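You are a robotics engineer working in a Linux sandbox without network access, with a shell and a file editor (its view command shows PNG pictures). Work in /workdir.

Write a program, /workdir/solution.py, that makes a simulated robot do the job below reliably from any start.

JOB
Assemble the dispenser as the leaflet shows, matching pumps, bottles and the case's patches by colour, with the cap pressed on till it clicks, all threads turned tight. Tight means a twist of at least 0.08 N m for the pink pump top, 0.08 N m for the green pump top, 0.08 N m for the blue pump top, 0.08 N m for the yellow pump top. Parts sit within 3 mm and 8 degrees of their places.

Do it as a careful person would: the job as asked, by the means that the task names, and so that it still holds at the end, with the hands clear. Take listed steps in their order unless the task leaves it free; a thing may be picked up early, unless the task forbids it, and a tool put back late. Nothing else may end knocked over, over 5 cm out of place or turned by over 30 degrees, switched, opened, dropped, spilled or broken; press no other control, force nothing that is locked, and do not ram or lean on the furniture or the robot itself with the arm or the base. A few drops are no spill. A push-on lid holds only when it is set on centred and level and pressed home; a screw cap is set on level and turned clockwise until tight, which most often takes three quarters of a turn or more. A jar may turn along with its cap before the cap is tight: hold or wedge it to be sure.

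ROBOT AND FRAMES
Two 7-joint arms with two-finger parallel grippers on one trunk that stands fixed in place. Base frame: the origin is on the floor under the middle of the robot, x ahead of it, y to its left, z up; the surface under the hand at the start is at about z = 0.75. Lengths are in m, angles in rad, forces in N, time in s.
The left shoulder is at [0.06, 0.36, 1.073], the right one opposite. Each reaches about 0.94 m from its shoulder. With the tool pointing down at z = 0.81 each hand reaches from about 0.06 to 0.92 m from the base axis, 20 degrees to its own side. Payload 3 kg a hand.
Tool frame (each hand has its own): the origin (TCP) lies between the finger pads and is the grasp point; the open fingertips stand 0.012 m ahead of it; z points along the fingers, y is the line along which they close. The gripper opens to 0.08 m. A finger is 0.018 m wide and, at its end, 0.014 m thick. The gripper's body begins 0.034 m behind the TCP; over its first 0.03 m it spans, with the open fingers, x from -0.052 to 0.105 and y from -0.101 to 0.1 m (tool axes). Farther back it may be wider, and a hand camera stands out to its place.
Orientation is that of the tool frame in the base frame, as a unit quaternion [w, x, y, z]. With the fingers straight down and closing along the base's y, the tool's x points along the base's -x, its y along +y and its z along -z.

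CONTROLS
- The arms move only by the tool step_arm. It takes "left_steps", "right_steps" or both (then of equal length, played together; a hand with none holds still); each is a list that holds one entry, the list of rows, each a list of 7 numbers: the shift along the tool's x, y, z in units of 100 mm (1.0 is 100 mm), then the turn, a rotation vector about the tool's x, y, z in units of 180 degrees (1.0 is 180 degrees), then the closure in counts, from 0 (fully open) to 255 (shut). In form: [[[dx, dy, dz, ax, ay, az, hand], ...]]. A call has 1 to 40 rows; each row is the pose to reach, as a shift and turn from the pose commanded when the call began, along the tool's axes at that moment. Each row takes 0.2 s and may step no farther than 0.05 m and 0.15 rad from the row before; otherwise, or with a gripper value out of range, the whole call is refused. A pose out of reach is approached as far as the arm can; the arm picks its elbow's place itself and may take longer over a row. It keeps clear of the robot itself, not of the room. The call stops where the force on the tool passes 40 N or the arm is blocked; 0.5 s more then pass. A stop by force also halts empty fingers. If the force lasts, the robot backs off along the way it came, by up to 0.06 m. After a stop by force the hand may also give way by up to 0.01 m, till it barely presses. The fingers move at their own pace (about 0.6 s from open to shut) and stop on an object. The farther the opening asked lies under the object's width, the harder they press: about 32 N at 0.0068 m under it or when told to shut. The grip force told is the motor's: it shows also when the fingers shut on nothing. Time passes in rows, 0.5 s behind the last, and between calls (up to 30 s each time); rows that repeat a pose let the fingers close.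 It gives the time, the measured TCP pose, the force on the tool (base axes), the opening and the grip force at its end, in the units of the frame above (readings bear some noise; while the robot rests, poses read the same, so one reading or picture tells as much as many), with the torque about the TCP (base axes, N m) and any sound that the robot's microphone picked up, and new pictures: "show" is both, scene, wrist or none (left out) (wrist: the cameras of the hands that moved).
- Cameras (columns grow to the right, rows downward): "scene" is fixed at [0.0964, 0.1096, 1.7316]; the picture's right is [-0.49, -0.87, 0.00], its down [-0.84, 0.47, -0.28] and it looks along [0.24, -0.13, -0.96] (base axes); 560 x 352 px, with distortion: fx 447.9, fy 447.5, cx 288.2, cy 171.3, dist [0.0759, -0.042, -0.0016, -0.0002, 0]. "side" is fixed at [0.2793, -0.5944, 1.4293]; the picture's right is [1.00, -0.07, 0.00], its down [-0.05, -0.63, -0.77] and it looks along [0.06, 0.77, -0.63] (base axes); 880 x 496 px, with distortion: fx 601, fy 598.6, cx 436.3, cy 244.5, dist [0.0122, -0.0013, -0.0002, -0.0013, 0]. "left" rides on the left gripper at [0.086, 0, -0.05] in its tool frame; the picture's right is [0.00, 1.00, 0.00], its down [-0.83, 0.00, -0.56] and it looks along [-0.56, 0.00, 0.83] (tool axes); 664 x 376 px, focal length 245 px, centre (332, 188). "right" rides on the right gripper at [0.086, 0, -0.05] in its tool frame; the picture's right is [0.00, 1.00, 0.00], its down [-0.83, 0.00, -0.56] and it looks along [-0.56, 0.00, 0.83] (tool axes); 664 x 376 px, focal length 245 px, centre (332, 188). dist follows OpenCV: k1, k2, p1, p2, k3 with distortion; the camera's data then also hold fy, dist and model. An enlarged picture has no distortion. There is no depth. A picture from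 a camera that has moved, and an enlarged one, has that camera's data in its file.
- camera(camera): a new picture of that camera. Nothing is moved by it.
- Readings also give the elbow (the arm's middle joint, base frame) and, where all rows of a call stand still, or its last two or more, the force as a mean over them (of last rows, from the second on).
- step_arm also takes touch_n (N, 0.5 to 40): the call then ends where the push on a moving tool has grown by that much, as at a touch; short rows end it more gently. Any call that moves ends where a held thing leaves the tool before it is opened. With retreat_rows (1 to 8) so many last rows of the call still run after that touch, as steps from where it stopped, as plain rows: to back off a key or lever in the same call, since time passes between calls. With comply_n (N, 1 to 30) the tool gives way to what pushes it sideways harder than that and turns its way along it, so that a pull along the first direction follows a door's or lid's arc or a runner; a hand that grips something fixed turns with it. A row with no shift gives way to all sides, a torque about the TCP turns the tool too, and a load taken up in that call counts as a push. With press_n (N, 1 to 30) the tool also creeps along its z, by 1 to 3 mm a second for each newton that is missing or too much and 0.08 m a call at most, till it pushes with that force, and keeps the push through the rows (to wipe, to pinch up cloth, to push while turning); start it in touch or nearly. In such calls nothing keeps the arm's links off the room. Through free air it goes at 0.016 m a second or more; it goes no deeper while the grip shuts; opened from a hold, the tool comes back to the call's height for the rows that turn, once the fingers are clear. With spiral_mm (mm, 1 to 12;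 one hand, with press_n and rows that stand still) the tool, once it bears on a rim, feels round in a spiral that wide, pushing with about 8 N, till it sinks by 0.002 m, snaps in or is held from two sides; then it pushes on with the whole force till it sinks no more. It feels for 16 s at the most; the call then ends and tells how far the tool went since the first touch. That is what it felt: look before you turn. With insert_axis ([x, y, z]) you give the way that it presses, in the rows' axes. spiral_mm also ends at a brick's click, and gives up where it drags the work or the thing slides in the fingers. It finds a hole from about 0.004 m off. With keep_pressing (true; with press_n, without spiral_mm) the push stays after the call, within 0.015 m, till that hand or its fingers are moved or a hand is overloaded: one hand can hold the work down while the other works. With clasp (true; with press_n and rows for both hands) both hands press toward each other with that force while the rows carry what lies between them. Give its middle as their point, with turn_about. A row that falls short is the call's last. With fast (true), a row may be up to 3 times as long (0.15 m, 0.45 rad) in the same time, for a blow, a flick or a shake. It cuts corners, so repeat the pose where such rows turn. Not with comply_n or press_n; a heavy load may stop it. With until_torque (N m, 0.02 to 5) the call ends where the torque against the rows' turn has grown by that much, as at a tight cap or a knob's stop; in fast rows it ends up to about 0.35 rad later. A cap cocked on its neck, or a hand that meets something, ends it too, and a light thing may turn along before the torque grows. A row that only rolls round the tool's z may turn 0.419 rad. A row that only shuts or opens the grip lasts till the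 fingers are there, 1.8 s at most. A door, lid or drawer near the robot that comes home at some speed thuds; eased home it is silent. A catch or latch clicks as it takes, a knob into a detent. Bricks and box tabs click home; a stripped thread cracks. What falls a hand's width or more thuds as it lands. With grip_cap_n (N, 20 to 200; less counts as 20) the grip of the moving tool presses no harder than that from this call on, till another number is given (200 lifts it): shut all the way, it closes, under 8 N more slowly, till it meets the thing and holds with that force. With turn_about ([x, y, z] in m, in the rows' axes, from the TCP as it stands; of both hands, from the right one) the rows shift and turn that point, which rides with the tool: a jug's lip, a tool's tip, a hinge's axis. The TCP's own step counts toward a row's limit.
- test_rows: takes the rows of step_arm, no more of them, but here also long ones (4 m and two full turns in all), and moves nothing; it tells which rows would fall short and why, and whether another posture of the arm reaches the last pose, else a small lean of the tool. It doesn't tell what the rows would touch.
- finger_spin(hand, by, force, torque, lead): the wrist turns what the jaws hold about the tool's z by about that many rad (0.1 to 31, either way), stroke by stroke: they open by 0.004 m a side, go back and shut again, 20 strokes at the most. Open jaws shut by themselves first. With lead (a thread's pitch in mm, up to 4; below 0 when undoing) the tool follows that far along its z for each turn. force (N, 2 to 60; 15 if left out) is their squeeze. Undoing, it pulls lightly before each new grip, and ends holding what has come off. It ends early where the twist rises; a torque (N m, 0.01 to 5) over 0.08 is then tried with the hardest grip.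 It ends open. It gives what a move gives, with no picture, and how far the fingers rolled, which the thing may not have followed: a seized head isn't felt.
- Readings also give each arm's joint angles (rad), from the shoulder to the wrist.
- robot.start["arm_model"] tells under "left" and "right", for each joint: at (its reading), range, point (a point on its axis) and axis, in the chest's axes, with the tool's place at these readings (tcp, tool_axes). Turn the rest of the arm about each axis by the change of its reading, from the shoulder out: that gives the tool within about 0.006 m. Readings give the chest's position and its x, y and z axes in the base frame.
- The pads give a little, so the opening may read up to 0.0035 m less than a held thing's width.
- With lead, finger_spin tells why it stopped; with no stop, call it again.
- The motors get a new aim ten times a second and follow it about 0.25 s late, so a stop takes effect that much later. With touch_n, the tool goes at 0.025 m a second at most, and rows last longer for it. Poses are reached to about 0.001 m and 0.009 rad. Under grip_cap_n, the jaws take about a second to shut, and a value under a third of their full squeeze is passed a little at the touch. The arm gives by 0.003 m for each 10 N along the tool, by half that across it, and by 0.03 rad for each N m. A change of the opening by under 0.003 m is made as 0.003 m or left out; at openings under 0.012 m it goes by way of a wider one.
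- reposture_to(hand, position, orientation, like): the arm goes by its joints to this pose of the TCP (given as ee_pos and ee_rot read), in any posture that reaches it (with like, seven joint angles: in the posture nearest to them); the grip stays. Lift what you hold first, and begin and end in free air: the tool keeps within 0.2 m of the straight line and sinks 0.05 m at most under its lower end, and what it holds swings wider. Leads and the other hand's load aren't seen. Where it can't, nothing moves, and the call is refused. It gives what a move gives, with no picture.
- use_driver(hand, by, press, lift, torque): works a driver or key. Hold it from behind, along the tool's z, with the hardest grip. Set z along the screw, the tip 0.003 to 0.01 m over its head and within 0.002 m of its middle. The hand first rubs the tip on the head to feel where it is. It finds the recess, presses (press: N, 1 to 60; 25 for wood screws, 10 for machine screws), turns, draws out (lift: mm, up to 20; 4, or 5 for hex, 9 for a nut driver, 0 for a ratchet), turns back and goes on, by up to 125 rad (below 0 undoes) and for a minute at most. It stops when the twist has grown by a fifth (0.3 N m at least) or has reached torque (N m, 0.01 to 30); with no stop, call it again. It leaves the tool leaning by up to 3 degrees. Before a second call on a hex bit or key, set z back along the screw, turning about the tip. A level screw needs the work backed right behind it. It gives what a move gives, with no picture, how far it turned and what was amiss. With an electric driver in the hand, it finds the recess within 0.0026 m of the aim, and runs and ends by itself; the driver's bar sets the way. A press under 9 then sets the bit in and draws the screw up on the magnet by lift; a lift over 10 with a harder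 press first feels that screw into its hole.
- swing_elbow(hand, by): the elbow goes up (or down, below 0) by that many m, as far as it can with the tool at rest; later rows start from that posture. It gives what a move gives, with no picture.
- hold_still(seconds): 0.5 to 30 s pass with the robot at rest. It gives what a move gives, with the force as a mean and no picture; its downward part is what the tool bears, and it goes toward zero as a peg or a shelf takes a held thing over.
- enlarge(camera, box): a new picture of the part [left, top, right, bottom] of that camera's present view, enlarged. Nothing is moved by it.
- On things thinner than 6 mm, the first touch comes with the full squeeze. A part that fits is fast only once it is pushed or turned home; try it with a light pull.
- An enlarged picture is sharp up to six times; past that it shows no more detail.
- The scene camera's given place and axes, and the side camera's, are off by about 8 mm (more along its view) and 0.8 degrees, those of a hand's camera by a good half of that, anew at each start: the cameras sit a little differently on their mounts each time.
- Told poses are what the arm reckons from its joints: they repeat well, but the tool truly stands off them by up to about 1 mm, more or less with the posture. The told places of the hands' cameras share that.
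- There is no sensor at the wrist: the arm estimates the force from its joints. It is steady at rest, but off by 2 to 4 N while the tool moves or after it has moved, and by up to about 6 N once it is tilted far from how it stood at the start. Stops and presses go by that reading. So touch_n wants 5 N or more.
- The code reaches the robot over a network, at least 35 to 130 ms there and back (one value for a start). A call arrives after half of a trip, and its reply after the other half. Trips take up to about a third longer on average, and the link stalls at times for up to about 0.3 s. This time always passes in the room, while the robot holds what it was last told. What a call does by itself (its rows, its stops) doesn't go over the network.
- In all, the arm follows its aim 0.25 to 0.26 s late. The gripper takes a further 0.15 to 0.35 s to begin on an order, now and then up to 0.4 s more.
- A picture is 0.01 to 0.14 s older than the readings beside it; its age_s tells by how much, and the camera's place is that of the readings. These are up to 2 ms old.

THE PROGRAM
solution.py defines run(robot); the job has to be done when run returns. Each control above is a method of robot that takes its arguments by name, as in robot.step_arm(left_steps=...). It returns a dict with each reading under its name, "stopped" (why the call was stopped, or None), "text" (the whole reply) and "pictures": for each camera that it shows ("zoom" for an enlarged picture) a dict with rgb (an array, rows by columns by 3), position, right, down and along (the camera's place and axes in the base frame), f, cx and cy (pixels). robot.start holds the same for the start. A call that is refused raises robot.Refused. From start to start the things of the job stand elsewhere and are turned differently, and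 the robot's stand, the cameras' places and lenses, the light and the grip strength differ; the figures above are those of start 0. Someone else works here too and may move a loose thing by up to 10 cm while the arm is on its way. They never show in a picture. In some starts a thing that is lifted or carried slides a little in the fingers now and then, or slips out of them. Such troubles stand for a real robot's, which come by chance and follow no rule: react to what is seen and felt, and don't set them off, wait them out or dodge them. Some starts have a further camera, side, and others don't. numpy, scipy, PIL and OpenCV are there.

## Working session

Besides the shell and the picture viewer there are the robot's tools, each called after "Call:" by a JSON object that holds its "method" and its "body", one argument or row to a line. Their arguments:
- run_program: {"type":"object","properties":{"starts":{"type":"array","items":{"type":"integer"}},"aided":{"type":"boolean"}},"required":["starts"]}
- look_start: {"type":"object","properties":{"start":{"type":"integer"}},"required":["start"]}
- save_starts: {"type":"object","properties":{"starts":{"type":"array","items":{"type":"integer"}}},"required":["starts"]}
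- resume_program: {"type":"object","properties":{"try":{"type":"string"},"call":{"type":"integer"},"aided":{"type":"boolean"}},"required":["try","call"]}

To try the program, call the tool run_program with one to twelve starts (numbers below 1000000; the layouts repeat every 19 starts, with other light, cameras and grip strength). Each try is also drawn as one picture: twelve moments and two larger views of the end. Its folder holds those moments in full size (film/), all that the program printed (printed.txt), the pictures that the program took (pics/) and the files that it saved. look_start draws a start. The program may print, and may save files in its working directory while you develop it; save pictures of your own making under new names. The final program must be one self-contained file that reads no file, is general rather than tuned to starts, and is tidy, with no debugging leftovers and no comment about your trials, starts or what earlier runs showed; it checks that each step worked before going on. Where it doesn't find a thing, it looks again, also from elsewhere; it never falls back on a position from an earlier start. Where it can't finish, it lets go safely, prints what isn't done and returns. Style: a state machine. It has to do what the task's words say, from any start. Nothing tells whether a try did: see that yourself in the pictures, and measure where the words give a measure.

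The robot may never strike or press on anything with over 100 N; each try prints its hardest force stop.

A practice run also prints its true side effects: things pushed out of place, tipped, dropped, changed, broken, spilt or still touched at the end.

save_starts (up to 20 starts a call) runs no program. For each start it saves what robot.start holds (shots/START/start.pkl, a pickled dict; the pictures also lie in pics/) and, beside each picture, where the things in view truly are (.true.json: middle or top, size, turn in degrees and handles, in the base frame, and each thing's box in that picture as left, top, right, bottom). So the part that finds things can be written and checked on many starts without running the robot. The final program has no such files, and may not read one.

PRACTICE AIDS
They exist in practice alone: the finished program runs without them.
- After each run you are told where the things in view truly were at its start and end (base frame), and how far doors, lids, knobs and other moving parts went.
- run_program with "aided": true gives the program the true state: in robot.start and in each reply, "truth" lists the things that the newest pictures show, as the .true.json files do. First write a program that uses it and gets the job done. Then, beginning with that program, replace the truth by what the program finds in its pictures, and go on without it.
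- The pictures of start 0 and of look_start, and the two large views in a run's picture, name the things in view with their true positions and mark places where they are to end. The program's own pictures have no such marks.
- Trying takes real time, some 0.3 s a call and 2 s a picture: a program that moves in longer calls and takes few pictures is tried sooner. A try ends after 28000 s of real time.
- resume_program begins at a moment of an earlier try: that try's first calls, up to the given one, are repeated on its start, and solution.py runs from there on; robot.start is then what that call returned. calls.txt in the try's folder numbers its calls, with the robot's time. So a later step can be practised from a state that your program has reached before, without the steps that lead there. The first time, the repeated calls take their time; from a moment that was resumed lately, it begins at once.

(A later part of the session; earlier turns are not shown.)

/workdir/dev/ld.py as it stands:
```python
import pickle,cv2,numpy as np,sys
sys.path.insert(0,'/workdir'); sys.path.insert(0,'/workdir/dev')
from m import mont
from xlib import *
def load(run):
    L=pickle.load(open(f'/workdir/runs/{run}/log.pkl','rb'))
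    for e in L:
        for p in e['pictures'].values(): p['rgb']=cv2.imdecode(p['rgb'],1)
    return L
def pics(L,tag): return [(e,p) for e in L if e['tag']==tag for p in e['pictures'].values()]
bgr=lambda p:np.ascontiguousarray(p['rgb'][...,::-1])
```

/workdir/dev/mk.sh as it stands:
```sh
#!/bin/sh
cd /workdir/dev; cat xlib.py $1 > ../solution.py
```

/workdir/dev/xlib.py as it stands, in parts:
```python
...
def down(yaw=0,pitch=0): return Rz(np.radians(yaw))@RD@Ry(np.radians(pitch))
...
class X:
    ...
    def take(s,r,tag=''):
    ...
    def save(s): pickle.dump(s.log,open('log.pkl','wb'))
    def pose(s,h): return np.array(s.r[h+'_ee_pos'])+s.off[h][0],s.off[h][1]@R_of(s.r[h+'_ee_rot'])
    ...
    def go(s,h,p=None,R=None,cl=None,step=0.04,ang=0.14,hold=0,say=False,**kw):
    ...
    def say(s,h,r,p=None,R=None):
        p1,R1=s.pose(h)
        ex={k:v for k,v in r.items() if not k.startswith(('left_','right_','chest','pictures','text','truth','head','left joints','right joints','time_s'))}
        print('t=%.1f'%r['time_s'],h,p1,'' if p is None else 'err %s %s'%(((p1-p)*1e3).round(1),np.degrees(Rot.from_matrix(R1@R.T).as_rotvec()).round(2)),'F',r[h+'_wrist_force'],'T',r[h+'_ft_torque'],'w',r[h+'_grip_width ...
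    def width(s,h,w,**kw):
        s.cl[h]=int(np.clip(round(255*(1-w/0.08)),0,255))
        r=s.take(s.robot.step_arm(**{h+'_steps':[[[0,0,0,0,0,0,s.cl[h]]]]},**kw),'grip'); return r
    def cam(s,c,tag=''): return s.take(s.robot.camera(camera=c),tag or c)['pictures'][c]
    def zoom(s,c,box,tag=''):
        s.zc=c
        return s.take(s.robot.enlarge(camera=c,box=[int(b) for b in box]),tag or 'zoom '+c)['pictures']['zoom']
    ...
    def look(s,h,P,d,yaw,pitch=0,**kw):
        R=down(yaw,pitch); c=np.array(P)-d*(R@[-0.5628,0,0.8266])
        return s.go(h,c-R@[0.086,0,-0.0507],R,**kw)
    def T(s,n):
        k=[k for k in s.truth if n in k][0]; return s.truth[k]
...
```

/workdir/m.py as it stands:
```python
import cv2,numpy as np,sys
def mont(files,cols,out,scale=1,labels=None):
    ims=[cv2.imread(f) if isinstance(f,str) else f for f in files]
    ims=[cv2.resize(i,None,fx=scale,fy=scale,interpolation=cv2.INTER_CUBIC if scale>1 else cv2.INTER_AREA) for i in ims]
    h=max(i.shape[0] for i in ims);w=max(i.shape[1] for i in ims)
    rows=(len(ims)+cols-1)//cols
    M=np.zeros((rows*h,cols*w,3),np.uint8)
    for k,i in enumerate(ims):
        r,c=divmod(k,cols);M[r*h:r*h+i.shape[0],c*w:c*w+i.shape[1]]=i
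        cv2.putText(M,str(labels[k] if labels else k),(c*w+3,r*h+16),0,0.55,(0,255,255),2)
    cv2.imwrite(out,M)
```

Call:
{"method": "resume_program", "body": {
  "try": "005_start0",
  "call": 67,
  "aided": true
}}

```text
start 0: the program ran to its end; ended at 188 s after 24 calls; force stops 0; side effects: none; picture: runs/006_start0/film.png
truly, at the start (base frame, m): dispenser case middle [0.423, 0.054, 0.78], turned -96.0 degrees; pink travel bottle middle [0.406, 0.194, 0.806], turned -101.0 degrees; green travel bottle middle [0.426, 0.3, 0.806], turned -101.0 degrees; blue travel bottle middle [0.427, 0.125, 0.806], turned 100.0 degrees; yellow travel bottle middle [0.416, 0.247, 0.806], turned -101.0 degrees; pink pump top middle [0.379, -0.102, 0.819], turned -93.0 degrees; green pump top middle [0.374, -0.21, 0.819], turned -93.0 degrees; blue pump top middle [0.381, -0.048, 0.819], turned -93.0 degrees; yellow pump top middle [0.376, -0.156, 0.819], turned -93.0 degrees; dispenser cap middle [0.32, 0.217, 0.796], turned -120.0 degrees; hand soap pump middle [0.776, -0.136, 0.937], slid to -0.0 (shut 0.0, open 0.013); dispenser leaflet middle [0.596, 0.068, 0.883], turned -88.0 degrees; hand soap bottle collar middle [0.784, -0.143, 0.836], turned -132.0 degrees; pump rack middle [0.378, -0.129, 0.794], turned -93.0 degrees; crumpled tissue middle [0.672, 0.369, 0.757], its own corners [[0.605, 0.382, 0.76], [0.658, 0.305, 0.758], [0.738, 0.349, 0.756], [0.703, 0.436, 0.755]], 74% lying open; pointed cap middle [0.777, -0.015, 0.841], turned -90.0 degrees
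truly, at the end (base frame, m): dispenser case middle [0.423, 0.054, 0.78], turned -96.0 degrees; pink travel bottle middle [0.406, 0.194, 0.806], turned -101.0 degrees; green travel bottle middle [0.426, 0.3, 0.806], turned -101.0 degrees; blue travel bottle middle [0.427, 0.125, 0.806], turned 100.0 degrees; yellow travel bottle middle [0.416, 0.247, 0.806], turned -101.0 degrees; pink pump top middle [0.379, -0.102, 0.819], turned -93.0 degrees; green pump top middle [0.374, -0.21, 0.819], turned -93.0 degrees; blue pump top middle [0.381, -0.048, 0.819], turned -93.0 degrees; yellow pump top middle [0.416, 0.247, 0.822], turned 111.0 degrees; dispenser cap middle [0.32, 0.217, 0.796], turned -120.0 degrees; bottle board middle [0.372, 0.228, 0.763], turned -101.0 degrees; dispenser leaflet middle [0.596, 0.068, 0.883], turned -88.0 degrees; right desk drawer middle [0.44, 0.047, 0.649], slid to 0.0 (shut 0.0, open 0.35); crumpled tissue middle [0.672, 0.369, 0.757], its own corners [[0.605, 0.382, 0.76], [0.658, 0.305, 0.758], [0.738, 0.349, 0.756], [0.703, 0.436, 0.755]], 74% lying open; pump rack middle [0.378, -0.129, 0.794], turned -93.0 degrees; hair tie middle [0.735, 0.465, 0.752]
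truly, parts that move: hand soap pump slides from 0 (shut) to 13 (open) mm: -0 at the start, -0 to -0 on the way, -0 at the end; right desk drawer slides from 0 (shut) to 350 (open) mm: 0 at the start, 0 to 0 on the way, 0 at the end
 truth yellow pump top [0.416, 0.247, 0.825] 121.0 0 [0.773, 0.876]
   truth yellow travel bottle [0.416, 0.247, 0.806] -103.0 0 [0.762, 0.851]
   truth bottle board [0.372, 0.228, 0.763] -101.0 0 [0.75, 0.776]
t=102.2 left [0.4159 0.2477 0.8582]  F [0.9, -0.4, 0.5] T [0.19, 0.11, 0.01] w 0.031 0.2 {'stopped': None, 'fingers rolled': 1.501, 'strokes': 2}
spin 2
   truth yellow pump top [0.416, 0.247, 0.824] 35.0 0 [0.772, 0.875]
   truth yellow travel bottle [0.416, 0.247, 0.806] -104.0 0 [0.762, 0.851]
   truth bottle board [0.372, 0.228, 0.763] -101.0 0 [0.75, 0.776]
t=122.5 left [0.4162 0.248  0.8583]  F [0.2, -0.2, -0.7] T [0.06, 0.15, 0.1] w 0.03 0.0 {'stopped': None, 'fingers rolled': 1.501, 'strokes': 2}
spin 3
   truth yellow pump top [0.416, 0.247, 0.823] -50.0 0 [0.772, 0.875]
   truth yellow travel bottle [0.416, 0.247, 0.806] -104.0 0 [0.762, 0.851]
   truth bottle board [0.372, 0.228, 0.763] -101.0 0 [0.75, 0.776]
t=136.2 left [0.4158 0.2483 0.8578]  F [0.0, 0.0, 0.0] T [0.0, -0.02, 0.0] w 0.031 0.1 {'stopped': None, 'fingers rolled': 1.501, 'strokes': 2}
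spin 4
   truth yellow pump top [0.416, 0.247, 0.823] -136.0 0 [0.771, 0.874]
   truth yellow travel bottle [0.416, 0.247, 0.806] -104.0 0 [0.762, 0.851]
   truth bottle board [0.372, 0.228, 0.763] -101.0 0 [0.75, 0.776]
t=156.5 left [0.4158 0.2487 0.8577]  F [0.4, -0.9, -0.2] T [0.06, 0.18, 0.0] w 0.03 0.1 {'stopped': None, 'fingers rolled': 1.501, 'strokes': 2}
spin 5
   truth yellow pump top [0.416, 0.247, 0.822] 140.0 0 [0.771, 0.874]
   truth yellow travel bottle [0.416, 0.247, 0.806] -104.0 0 [0.762, 0.851]
   truth bottle board [0.372, 0.228, 0.763] -101.0 0 [0.75, 0.776]
t=169.0 left [0.4163 0.2491 0.8574]  F [0.8, -0.9, -0.2] T [0.15, 0.13, 0.06] w 0.031 0.1 {'stopped': 'the twist at the wrist rose to the torque asked for', 'fingers rolled': 0.209, 'strokes': 2}
spin 6
   truth yellow pump top [0.416, 0.247, 0.822] 117.0 0 [0.771, 0.874]
   truth yellow travel bottle [0.416, 0.247, 0.806] -103.0 0 [0.762, 0.851]
   truth bottle board [0.372, 0.228, 0.763] -101.0 0 [0.75, 0.776]
t=187.5 left [0.4162 0.2495 0.8575]  F [1.2, -0.1, 0.2] T [0.06, 0.17, 0.0] w 0.031 0.0 {'stopped': 'the twist at the wrist rose to the torque asked for', 'fingers rolled': 0.035, 'strokes': 2}
spin 7
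   truth yellow pump top [0.416, 0.247, 0.822] 111.0 0 [0.77, 0.873]
   truth yellow travel bottle [0.416, 0.247, 0.806] -101.0 0 [0.762, 0.851]
   truth bottle board [0.372, 0.228, 0.763] -101.0 0 [0.75, 0.776]
```

```bash
cd /workdir; head -26 runs/006_start0/printed.txt | cut -c1-250; grep -v -E "^(left|right|chest)" runs/006_start0/printed.txt | sed -n 17,24p | cut -c1-200; cat > t3.py <<'E'
from dev.ld import *
L=load('006_start0')
mont([bgr(p) for e,p in pics(L,'s')][:6],3,'v1.png',0.8)
E
python3 t3.py
```

```text
t=68.0 left [0.4154 0.2471 0.8846] err [-0.6  0.1 -0.4] [-0.12  0.03 -0.02] F [1.1, -0.6, 0.5] T [0.18, 0.09, 0.19] w 0.0188 31.7 {'stopped': None}
in
   truth yellow pump top [0.416, 0.246, 0.852] -68.0 0 [0.8, 0.904]
   truth yellow travel bottle [0.416, 0.247, 0.806] -101.0 0 [0.762, 0.851]
   truth bottle board [0.371, 0.228, 0.763] -101.0 0 [0.75, 0.776]
t=71.1 left [0.4161 0.247  0.8583] err [ 0.1 -0.   8.3] [-0.24  0.04 -0.02] F [0.6, -0.4, 1.4] T [0.14, 0.17, 0.02] w 0.0188 31.8 {'stopped': "stopped in row 12 (left hand): the force on the tool changed by as much as was asked; the commanded pose no
touch
   truth yellow pump top [0.416, 0.246, 0.826] -68.0 0 [0.774, 0.877]
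   truth yellow travel bottle [0.416, 0.246, 0.806] -101.0 0 [0.762, 0.851]
   truth bottle board [0.371, 0.228, 0.763] -101.0 0 [0.75, 0.776]
t=72.2 left [0.4157 0.2468 0.8584]  F [0.6, -0.7, 0.7] T [0.15, 0.16, 0.03] w 0.0317 0.0 {'stopped': None}
released
   truth yellow pump top [0.416, 0.246, 0.826] -68.0 0 [0.774, 0.877]
   truth yellow travel bottle [0.417, 0.247, 0.806] -101.0 0 [0.762, 0.851]
   truth bottle board [0.371, 0.228, 0.763] -101.0 0 [0.75, 0.776]
t=73.2 left [0.4155 0.2468 0.8592] err [-0.5 -0.2 -0.8] [-0.05  0.04 -0.03] F [0.6, -0.8, 0.2] T [0.14, 0.11, -0.02] w 0.0317 0.0 {'stopped': None}
t=80.8 left [0.4159 0.2472 0.859 ]  F [0.6, -0.4, -0.4] T [0.11, 0.12, -0.01] w 0.031 0.0 {'stopped': None, 'fingers rolled': 1.501, 'strokes': 2}
spin 0
   truth yellow pump top [0.416, 0.247, 0.825] -154.0 0 [0.774, 0.877]
   truth yellow travel bottle [0.416, 0.247, 0.806] -104.0 0 [0.762, 0.851]
   truth bottle board [0.372, 0.228, 0.763] -101.0 0 [0.75, 0.776]
time_s: 80.8
left_ee_pos: [0.4158, 0.2467, 0.8592]
left_ee_rot: [-0.001, 0.68, 0.733, 0.003]
left_wrist_force: [0.6, -0.4, -0.4]
left_mean force: [0.87, 0.57, 0.11]
t=80.8 left [0.4159 0.2472 0.859 ]  F [0.6, -0.4, -0.4] T [0.11, 0.12, -0.01] w 0.031 0.0 {'stopped': None, 'fingers rolled': 1.501, 'strokes': 2}
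spin 0
   truth yellow pump top [0.416, 0.247, 0.825] -154.0 0 [0.774, 0.877]
   truth yellow travel bottle [0.416, 0.247, 0.806] -104.0 0 [0.762, 0.851]
   truth bottle board [0.372, 0.228, 0.763] -101.0 0 [0.75, 0.776]
time_s: 80.8
fingers rolled: 1.501
strokes: 2
```

View /workdir/v1.png

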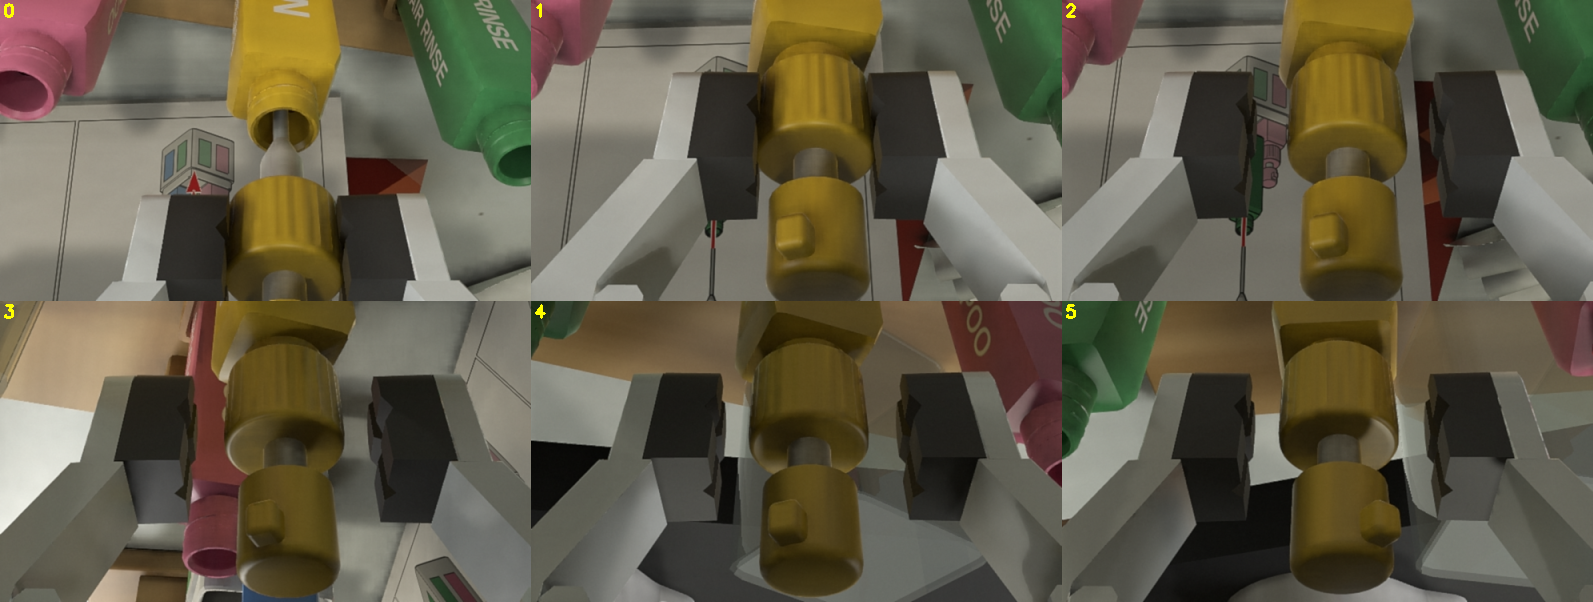

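```bash
cd /workdir/dev; cat > e4.py <<'E'
def run(robot):
    x=X(robot); h='left'; x.cam(h); t0=time.time()
    yb=np.array(x.T('yellow travel')['centre']); P=lambda z:[yb[0],yb[1],z]
    def st(tag):
        x.cam(h); a,b=x.T('yellow pump'),x.T('yellow travel'); print(tag,'pump',a['yaw'],a['foot_top_z'][1],'bottle',b['yaw'],'board',x.T('board')['centre'],x.T('board')['yaw'])
    def roll(a,dz=0,n=None,**kw):
        n=n or int(np.ceil(abs(a)/20))
        rows=[[0,0,dz*10*k/n,0,0,a/180*k/n,x.cl[h]] for k in range(1,n+1)]
        r=x.take(robot.step_arm(left_steps=[rows],**kw)); return r
    x.go(h,P(0.875),down(0),step=0.02); roll(-50)
    x.go(h,P(0.85),down(50),step=0.003,touch_n=6,say=True); st('touch')
    x.width(h,0.032); x.go(h,P(0.859),down(50)); st('rel')
    x.width(h,0); r=roll(250,0.0017,until_torque=0.1); x.say(h,r); st('s1')
    x.width(h,0.032); roll(-250); x.go(h,P(0.857),down(50)); x.width(h,0); r=roll(230,0.0016,until_torque=0.1); x.say(h,r); st('s2')
    x.width(h,0.032); roll(-200); x.go(h,P(0.856),down(20)); x.width(h,0)
    print(time.time()-t0)
    for i in range(30):
        rows=[[0,0,0,0,0,5/180,255]]*4
        r=x.take(robot.step_arm(left_steps=[rows])); p,R=x.pose(h)
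        print('yaw %.1f'%np.degrees(np.arctan2(-R[1,0],-R[0,0])),'Tz',r['left_ft_torque'][2],r['left_mean force'],r.get('left_mean torque'),[ (k,v) for k,v in r.items() if 'sound' in k],end=' '); st('')
    print(r['text'])
    x.save()
E
./mk.sh e4.py
```

```text
(no output)
```

Call:
{"method": "resume_program", "body": {
  "try": "005_start0",
  "call": 67,
  "aided": true
}}

```text
start 0: the program ran to its end; ended at 141 s after 81 calls; force stops 0; side effects: dp yellow pump is still touched; picture: runs/007_start0/film.png
truly, at the start (base frame, m): dispenser case middle [0.423, 0.054, 0.78], turned -96.0 degrees; pink travel bottle middle [0.406, 0.194, 0.806], turned -101.0 degrees; green travel bottle middle [0.426, 0.3, 0.806], turned -101.0 degrees; blue travel bottle middle [0.427, 0.125, 0.806], turned 100.0 degrees; yellow travel bottle middle [0.416, 0.247, 0.806], turned -101.0 degrees; pink pump top middle [0.379, -0.102, 0.819], turned -93.0 degrees; green pump top middle [0.374, -0.21, 0.819], turned -93.0 degrees; blue pump top middle [0.381, -0.048, 0.819], turned -93.0 degrees; yellow pump top middle [0.376, -0.156, 0.819], turned -93.0 degrees; dispenser cap middle [0.32, 0.217, 0.796], turned -120.0 degrees; hand soap pump middle [0.776, -0.136, 0.937], slid to -0.0 (shut 0.0, open 0.013); dispenser leaflet middle [0.596, 0.068, 0.883], turned -88.0 degrees; hand soap bottle collar middle [0.784, -0.143, 0.836], turned -132.0 degrees; pump rack middle [0.378, -0.129, 0.794], turned -93.0 degrees; crumpled tissue middle [0.672, 0.369, 0.757], its own corners [[0.605, 0.382, 0.76], [0.658, 0.305, 0.758], [0.738, 0.349, 0.756], [0.703, 0.436, 0.755]], 74% lying open; pointed cap middle [0.777, -0.015, 0.841], turned -90.0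 degrees
truly, at the end (base frame, m): dispenser case middle [0.423, 0.054, 0.78], turned -96.0 degrees; pink travel bottle middle [0.406, 0.194, 0.806], turned -101.0 degrees; green travel bottle middle [0.426, 0.3, 0.806], turned -101.0 degrees; blue travel bottle middle [0.427, 0.124, 0.806], turned 100.0 degrees; yellow travel bottle middle [0.416, 0.247, 0.807], turned -105.0 degrees; pink pump top middle [0.379, -0.102, 0.819], turned -93.0 degrees; green pump top middle [0.374, -0.21, 0.819], turned -93.0 degrees; blue pump top middle [0.381, -0.048, 0.819], turned -93.0 degrees; yellow pump top middle [0.416, 0.246, 0.824], turned 42.0 degrees; dispenser cap middle [0.32, 0.217, 0.796], turned -120.0 degrees; bottle board middle [0.372, 0.228, 0.763], turned -101.0 degrees; dispenser leaflet middle [0.596, 0.068, 0.883], turned -88.0 degrees; right desk drawer middle [0.44, 0.047, 0.649], slid to 0.0 (shut 0.0, open 0.35); crumpled tissue middle [0.672, 0.369, 0.757], its own corners [[0.605, 0.382, 0.76], [0.658, 0.305, 0.758], [0.738, 0.349, 0.756], [0.703, 0.436, 0.755]], 74% lying open; pump rack middle [0.378, -0.129, 0.794], turned -93.0 degrees; hair tie middle [0.735, 0.465, 0.752]
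truly, parts that move: hand soap pump slides from 0 (shut) to 13 (open) mm: -0 at the start, -0 to -0 on the way, -0 at the end; right desk drawer slides from 0 (shut) to 350 (open) mm: 0 at the start, 0 to 0 on the way, 0 at the end
0.371, 0.228, 0.763] -101.0
yaw -65.1 Tz 0.08 [-0.06, 0.42, -0.78] None []  pump 107.0 0.876 bottle -104.0 board [0.371, 0.228, 0.763] -101.0
yaw -70.1 Tz 0.01 [0.39, 0.02, -0.49] None []  pump 102.0 0.876 bottle -105.0 board [0.371, 0.228, 0.763] -101.0
yaw -75.1 Tz 0.03 [1.09, -1.18, -0.85] None []  pump 97.0 0.876 bottle -104.0 board [0.371, 0.228, 0.763] -101.0
yaw -80.2 Tz 0.14 [1.22, -1.23, -1.04] None []  pump 92.0 0.876 bottle -105.0 board [0.371, 0.228, 0.763] -101.0
yaw -84.9 Tz -0.05 [0.42, -0.41, -0.55] None []  pump 87.0 0.876 bottle -104.0 board [0.371, 0.228, 0.763] -101.0
yaw -90.1 Tz -0.06 [1.7, -0.09, -0.68] None []  pump 82.0 0.876 bottle -104.0 board [0.371, 0.228, 0.763] -101.0
yaw -95.0 Tz 0.02 [-0.44, -0.2, 0.1] None []  pump 77.0 0.876 bottle -104.0 board [0.371, 0.228, 0.763] -101.0
yaw -100.2 Tz -0.05 [-0.23, -0.32, -0.54] None []  pump 72.0 0.876 bottle -104.0 board [0.372, 0.228, 0.763] -101.0
yaw -105.0 Tz 0.06 [1.33, 0.14, -0.46] None []  pump 67.0 0.876 bottle -105.0 board [0.372, 0.228, 0.763] -101.0
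yaw -110.0 Tz 0.04 [0.17, 0.03, -0.66] None []  pump 62.0 0.876 bottle -105.0 board [0.372, 0.228, 0.763] -101.0
yaw -115.1 Tz -0.01 [0.58, -0.4, -1.62] None []  pump 57.0 0.876 bottle -105.0 board [0.372, 0.228, 0.763] -101.0
yaw -120.5 Tz 0.02 [0.64, -0.95, -0.07] None []  pump 51.0 0.876 bottle -105.0 board [0.372, 0.228, 0.763] -101.0
yaw -125.2 Tz 0.04 [-0.15, 0.67, -0.12] None []  pump 47.0 0.876 bottle -104.0 board [0.372, 0.228, 0.763] -101.0
yaw -130.3 Tz 0.13 [0.49, -0.9, -0.87] None []  pump 42.0 0.876 bottle -105.0 board [0.372, 0.228, 0.763] -101.0
time_s: 141.2
left_ee_pos: [0.4154, 0.2468, 0.8558]
left_ee_rot: [-0.001, 0.907, 0.421, 0.0]
left_wrist_force: [0.7, -1.0, -1.0]
left_mean force: [0.49, -0.9, -0.87]
left_ft_torque: [0.31, 0.16, 0.13]
left_grip_width: 0.0188
left_gripper_force: 32.5
left_joint angles: [-1.08, -1.358, 1.609, 2.681, 1.508, 1.363, -2.88]
left_elbow: [-0.0129, 0.048, 1.1372]
right_ee_pos: [0.3489, -0.4509, 1.0994]
right_ee_rot: [-0.004, 0.708, -0.706, -0.001]
right_wrist_force: [-0.6, -0.8, 0.9]
right_mean force: [-0.58, -0.82, 0.91]
right_ft_torque: [0.04, -0.05, -0.07]
right_grip_width: 0.0799
right_gripper_force: 0.2
right_joint angles: [0.393, -0.986, -0.565, 2.686, -0.466, 1.379, -1.424]
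right_elbow: [-0.131, -0.487, 1.3061]
left joints allow a turn about the tool's z of: [0.698, -4.887]
chest position: [0.0, 0.0001, 1.073]
chest axes: [[1.0, 0.0, 0.0], [0.0, 1.0, 0.0], [0.0, 0.0, 1.0]]
```

```bash
cd /workdir; head -22 runs/007_start0/printed.txt | cut -c1-330
```

```text
t=70.0 left [0.416  0.247  0.8584] err [ 0.  -0.   8.4] [-0.23  0.01  0.15] F [1.1, -0.8, 1.5] T [0.25, 0.08, 0.08] w 0.0188 31.9 {'stopped': "stopped in row 8 (left hand): the force on the tool changed by as much as was asked; the commanded pose now lies on the row's line, as far along as the tool got", 'stopped in row 8 (left 
touch pump -18.0 0.877 bottle -101.0 board [0.371, 0.228, 0.763] -101.0
rel pump -18.0 0.877 bottle -101.0 board [0.371, 0.228, 0.763] -101.0
t=74.8 left [0.4157 0.2472 0.8581]  F [0.1, -0.5, 0.0] T [0.08, 0.07, -0.07] w 0.0188 31.6 {'stopped': 'stopped in row 4 (left hand): the torque grew by the amount asked; the commanded pose is now the measured one', 'stopped in row 4 (left hand)': 'the torque grew by the amount asked; the commanded pose is now the measured one'}
s1 pump -69.0 0.877 bottle -98.0 board [0.371, 0.228, 0.763] -101.0
t=85.0 left [0.4161 0.2476 0.8566]  F [1.0, -0.4, 1.0] T [0.12, 0.07, 0.1] w 0.0188 31.9 {'stopped': 'stopped in row 6 (left hand): the torque grew by the amount asked; the commanded pose is now the measured one', 'stopped in row 6 (left hand)': 'the torque grew by the amount asked; the commanded pose is now the measured one'}
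s2 pump -169.0 0.877 bottle -100.0 board [0.371, 0.228, 0.763] -101.0
83.40186667442322
yaw 15.0 Tz 0.01 [0.64, -0.83, -0.31] None []  pump -173.0 0.876 bottle -104.0 board [0.371, 0.228, 0.763] -101.0
yaw 9.9 Tz 0.08 [0.87, -0.78, -1.41] None []  pump -178.0 0.876 bottle -105.0 board [0.371, 0.228, 0.763] -101.0
yaw 5.0 Tz 0.07 [0.48, 0.48, -1.11] None []  pump 177.0 0.876 bottle -105.0 board [0.371, 0.228, 0.763] -101.0
yaw -0.1 Tz 0.02 [0.69, 0.22, -1.0] None []  pump 172.0 0.876 bottle -105.0 board [0.371, 0.228, 0.763] -101.0
yaw -5.1 Tz 0.08 [0.44, 0.07, -0.47] None []  pump 167.0 0.876 bottle -105.0 board [0.371, 0.228, 0.763] -101.0
yaw -10.2 Tz 0.08 [0.37, 0.98, -0.75] None []  pump 162.0 0.876 bottle -105.0 board [0.371, 0.228, 0.763] -101.0
yaw -15.2 Tz -0.03 [-0.92, 0.26, -0.46] None []  pump 157.0 0.876 bottle -105.0 board [0.371, 0.228, 0.763] -101.0
yaw -20.1 Tz -0.02 [-0.51, 0.59, -0.77] None []  pump 152.0 0.876 bottle -105.0 board [0.371, 0.228, 0.763] -101.0
yaw -25.3 Tz 0.09 [0.75, -0.26, -0.4] None []  pump 147.0 0.876 bottle -105.0 board [0.371, 0.228, 0.763] -101.0
yaw -30.2 Tz 0.15 [0.75, -0.16, 0.13] None []  pump 142.0 0.876 bottle -105.0 board [0.371, 0.228, 0.763] -101.0
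yaw -35.3 Tz 0.04 [0.49, 0.26, -0.39] None []  pump 136.0 0.876 bottle -105.0 board [0.371, 0.228, 0.763] -101.0
yaw -40.4 Tz 0.05 [-0.33, 0.41, 0.56] None []  pump 132.0 0.876 bottle -105.0 board [0.371, 0.228, 0.763] -101.0
yaw -45.1 Tz 0.07 [0.94, -0.02, -0.83] None []  pump 127.0 0.876 bottle -104.0 board [0.371, 0.228, 0.763] -101.0
yaw -50.1 Tz 0.1 [0.64, -0.75, -0.96] None []  pump 122.0 0.876 bottle -104.0 board [0.371, 0.228, 0.763] -101.0
```

```bash
cd /workdir/dev; cat > e5.py <<'E'
def run(robot):
    x=X(robot); h='left'; x.cam(h); t0=time.time()
    yb=np.array(x.T('yellow travel')['centre']); P=lambda z:[yb[0],yb[1],z]
    def st(tag):
        x.cam(h); a,b=x.T('yellow pump'),x.T('yellow travel'); print(tag,'pump',a['yaw'],a['foot_top_z'][1],'bottle',b['yaw'],'board',x.T('board')['centre'],x.T('board')['yaw'],'real',round(time.time()-t0))
    def roll(a,dz=0,n=None,**kw):
        n=n or int(np.ceil(abs(a)/23))
        rows=[[0,0,dz*10*k/n,0,0,a/180*k/n,x.cl[h]] for k in range(1,n+1)]
        r=x.take(robot.step_arm(left_steps=[rows],**kw)); return r
    x.width(h,0.032); roll(-190); x.go(h,P(0.856),down(60))
    for by,tq in ((8,0.05),(1,0.08),(1,0.1),(1,0.12),(1,0.15),(1,0.2),(1,0.3),(1,0.45)):
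        r=x.take(robot.finger_spin(hand=h,by=by,force=20,torque=tq,lead=2.5)); 
        print(r['time_s'],tq,{k:v for k,v in r.items() if not k.startswith(('left','right','chest','pictures','text','truth','time_s'))},r['left_joint angles'][6]); st('  ')
    x.save()
E
./mk.sh e5.py
```

```text
(no output)
```

Call:
{"method": "resume_program", "body": {
  "try": "007_start0",
  "call": 148,
  "aided": true
}}

```text
start 0: the program ran to its end; ended at 250 s after 20 calls; force stops 0; side effects: none; picture: runs/008_start0/film.png
truly, at the start (base frame, m): dispenser case middle [0.423, 0.054, 0.78], turned -96.0 degrees; pink travel bottle middle [0.406, 0.194, 0.806], turned -101.0 degrees; green travel bottle middle [0.426, 0.3, 0.806], turned -101.0 degrees; blue travel bottle middle [0.427, 0.125, 0.806], turned 100.0 degrees; yellow travel bottle middle [0.416, 0.247, 0.806], turned -101.0 degrees; pink pump top middle [0.379, -0.102, 0.819], turned -93.0 degrees; green pump top middle [0.374, -0.21, 0.819], turned -93.0 degrees; blue pump top middle [0.381, -0.048, 0.819], turned -93.0 degrees; yellow pump top middle [0.376, -0.156, 0.819], turned -93.0 degrees; dispenser cap middle [0.32, 0.217, 0.796], turned -120.0 degrees; hand soap pump middle [0.776, -0.136, 0.937], slid to -0.0 (shut 0.0, open 0.013); dispenser leaflet middle [0.596, 0.068, 0.883], turned -88.0 degrees; hand soap bottle collar middle [0.784, -0.143, 0.836], turned -132.0 degrees; pump rack middle [0.378, -0.129, 0.794], turned -93.0 degrees; crumpled tissue middle [0.672, 0.369, 0.757], its own corners [[0.605, 0.382, 0.76], [0.658, 0.305, 0.758], [0.738, 0.349, 0.756], [0.703, 0.436, 0.755]], 74% lying open; pointed cap middle [0.777, -0.015, 0.841], turned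 -90.0 degrees
truly, at the end (base frame, m): dispenser case middle [0.423, 0.054, 0.78], turned -96.0 degrees; pink travel bottle middle [0.405, 0.193, 0.806], turned -102.0 degrees; green travel bottle middle [0.428, 0.298, 0.806], turned -102.0 degrees; blue travel bottle middle [0.425, 0.123, 0.806], turned 99.0 degrees; yellow travel bottle middle [0.417, 0.245, 0.806], turned -106.0 degrees; pink pump top middle [0.379, -0.102, 0.819], turned -93.0 degrees; green pump top middle [0.374, -0.21, 0.819], turned -93.0 degrees; blue pump top middle [0.381, -0.048, 0.819], turned -93.0 degrees; yellow pump top middle [0.417, 0.246, 0.822], turned 157.0 degrees; dispenser cap middle [0.321, 0.217, 0.796], turned -121.0 degrees; bottle board middle [0.372, 0.227, 0.763], turned -102.0 degrees; dispenser leaflet middle [0.596, 0.068, 0.883], turned -88.0 degrees; right desk drawer middle [0.44, 0.047, 0.649], slid to 0.0 (shut 0.0, open 0.35); crumpled tissue middle [0.672, 0.369, 0.757], its own corners [[0.605, 0.382, 0.76], [0.658, 0.305, 0.758], [0.738, 0.349, 0.756], [0.703, 0.436, 0.755]], 74% lying open; pump rack middle [0.378, -0.129, 0.794], turned -93.0 degrees; hair tie middle [0.735, 0.465, 0.752]
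truly, parts that move: hand soap pump slides from 0 (shut) to 13 (open) mm: -0 at the start, -0 to -0 on the way, -0 at the end; right desk drawer slides from 0 (shut) to 350 (open) mm: 0 at the start, 0 to 0 on the way, 0 at the end
171.0 0.05 {'stopped': 'the twist at the wrist rose to the torque asked for', 'fingers rolled': 3.857, 'strokes': 4} -0.133
   pump 178.0 0.874 bottle -101.0 board [0.372, 0.228, 0.763] -101.0 real 42
183.4 0.08 {'stopped': 'the twist at the wrist rose to the torque asked for', 'fingers rolled': 0.035, 'strokes': 2} -0.33
   pump 165.0 0.874 bottle -101.0 board [0.372, 0.228, 0.763] -101.0 real 59
195.7 0.1 {'stopped': 'the twist at the wrist rose to the torque asked for', 'fingers rolled': 0.052, 'strokes': 2} -0.492
   pump 160.0 0.873 bottle -102.0 board [0.372, 0.228, 0.763] -101.0 real 77
208.1 0.12 {'stopped': 'the twist at the wrist rose to the torque asked for', 'fingers rolled': 0.052, 'strokes': 2} -0.677
   pump 160.0 0.873 bottle -102.0 board [0.372, 0.228, 0.763] -101.0 real 92
220.3 0.15 {'stopped': 'the twist at the wrist rose to the torque asked for', 'fingers rolled': 0.035, 'strokes': 2} -0.826
   pump 161.0 0.873 bottle -102.0 board [0.372, 0.228, 0.763] -101.0 real 111
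234.5 0.2 {'stopped': 'the twist at the wrist rose to the torque asked for', 'fingers rolled': 0.541, 'strokes': 2} -1.361
   pump 159.0 0.873 bottle -103.0 board [0.372, 0.228, 0.763] -101.0 real 132
242.6 0.3 {'stopped': None, 'fingers rolled': 0.995, 'strokes': 1} -2.072
   pump 158.0 0.873 bottle -104.0 board [0.372, 0.227, 0.763] -102.0 real 146
249.5 0.45 {'stopped': None, 'fingers rolled': 0.995, 'strokes': 1} -3.056
   pump 157.0 0.873 bottle -106.0 board [0.372, 0.227, 0.763] -102.0 real 156
```

```bash
cd /workdir; tail -2 runs/007_start0/calls.txt
```

```text
147 141.2 s step_arm
148 141.4 s camera
```

```bash
cd /workdir
cd dev; cat > e6.py <<'E'
def run(robot):
    x=X(robot); t0=time.time()
    for h,sg in (('right',-1),('left',1)):
        p,R=x.pose(h); x.go(h,[p[0],p[1],1.12]); x.go(h,[0.38,0.5*sg,1.12],down(0))
    h='left'
    x.go(h,[0.36,0.10,1.15],down(0,15),hold=1); x.cam(h,'over')
    c=np.array(x.T('case')['centre']); c[2]=0.8
    for dy,d,yaw,pitch in ((-0.12,0.34,0,15),(0.18,0.34,0,20),(0.1,0.34,45,5),(0.0,0.36,0,-15),(0.05,0.34,-55,15),(0.15,0.36,-100,0)):
        x.look(h,c+[0.03,dy,0],d,yaw,pitch,hold=1); x.cam(h,'cal'); x.zoom(h,[166,70,498,258],'calz')
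    x.go(h,[0.38,0.4,1.05],down(0))
    x.zoom(h,[150,200,514,376],'fingz')
    x.width(h,0.025); x.zoom(h,[250,240,414,350],'fingz')
    print(time.time()-t0)
    x.save()
E
./mk.sh e6.py
```

```text
(no output)
```

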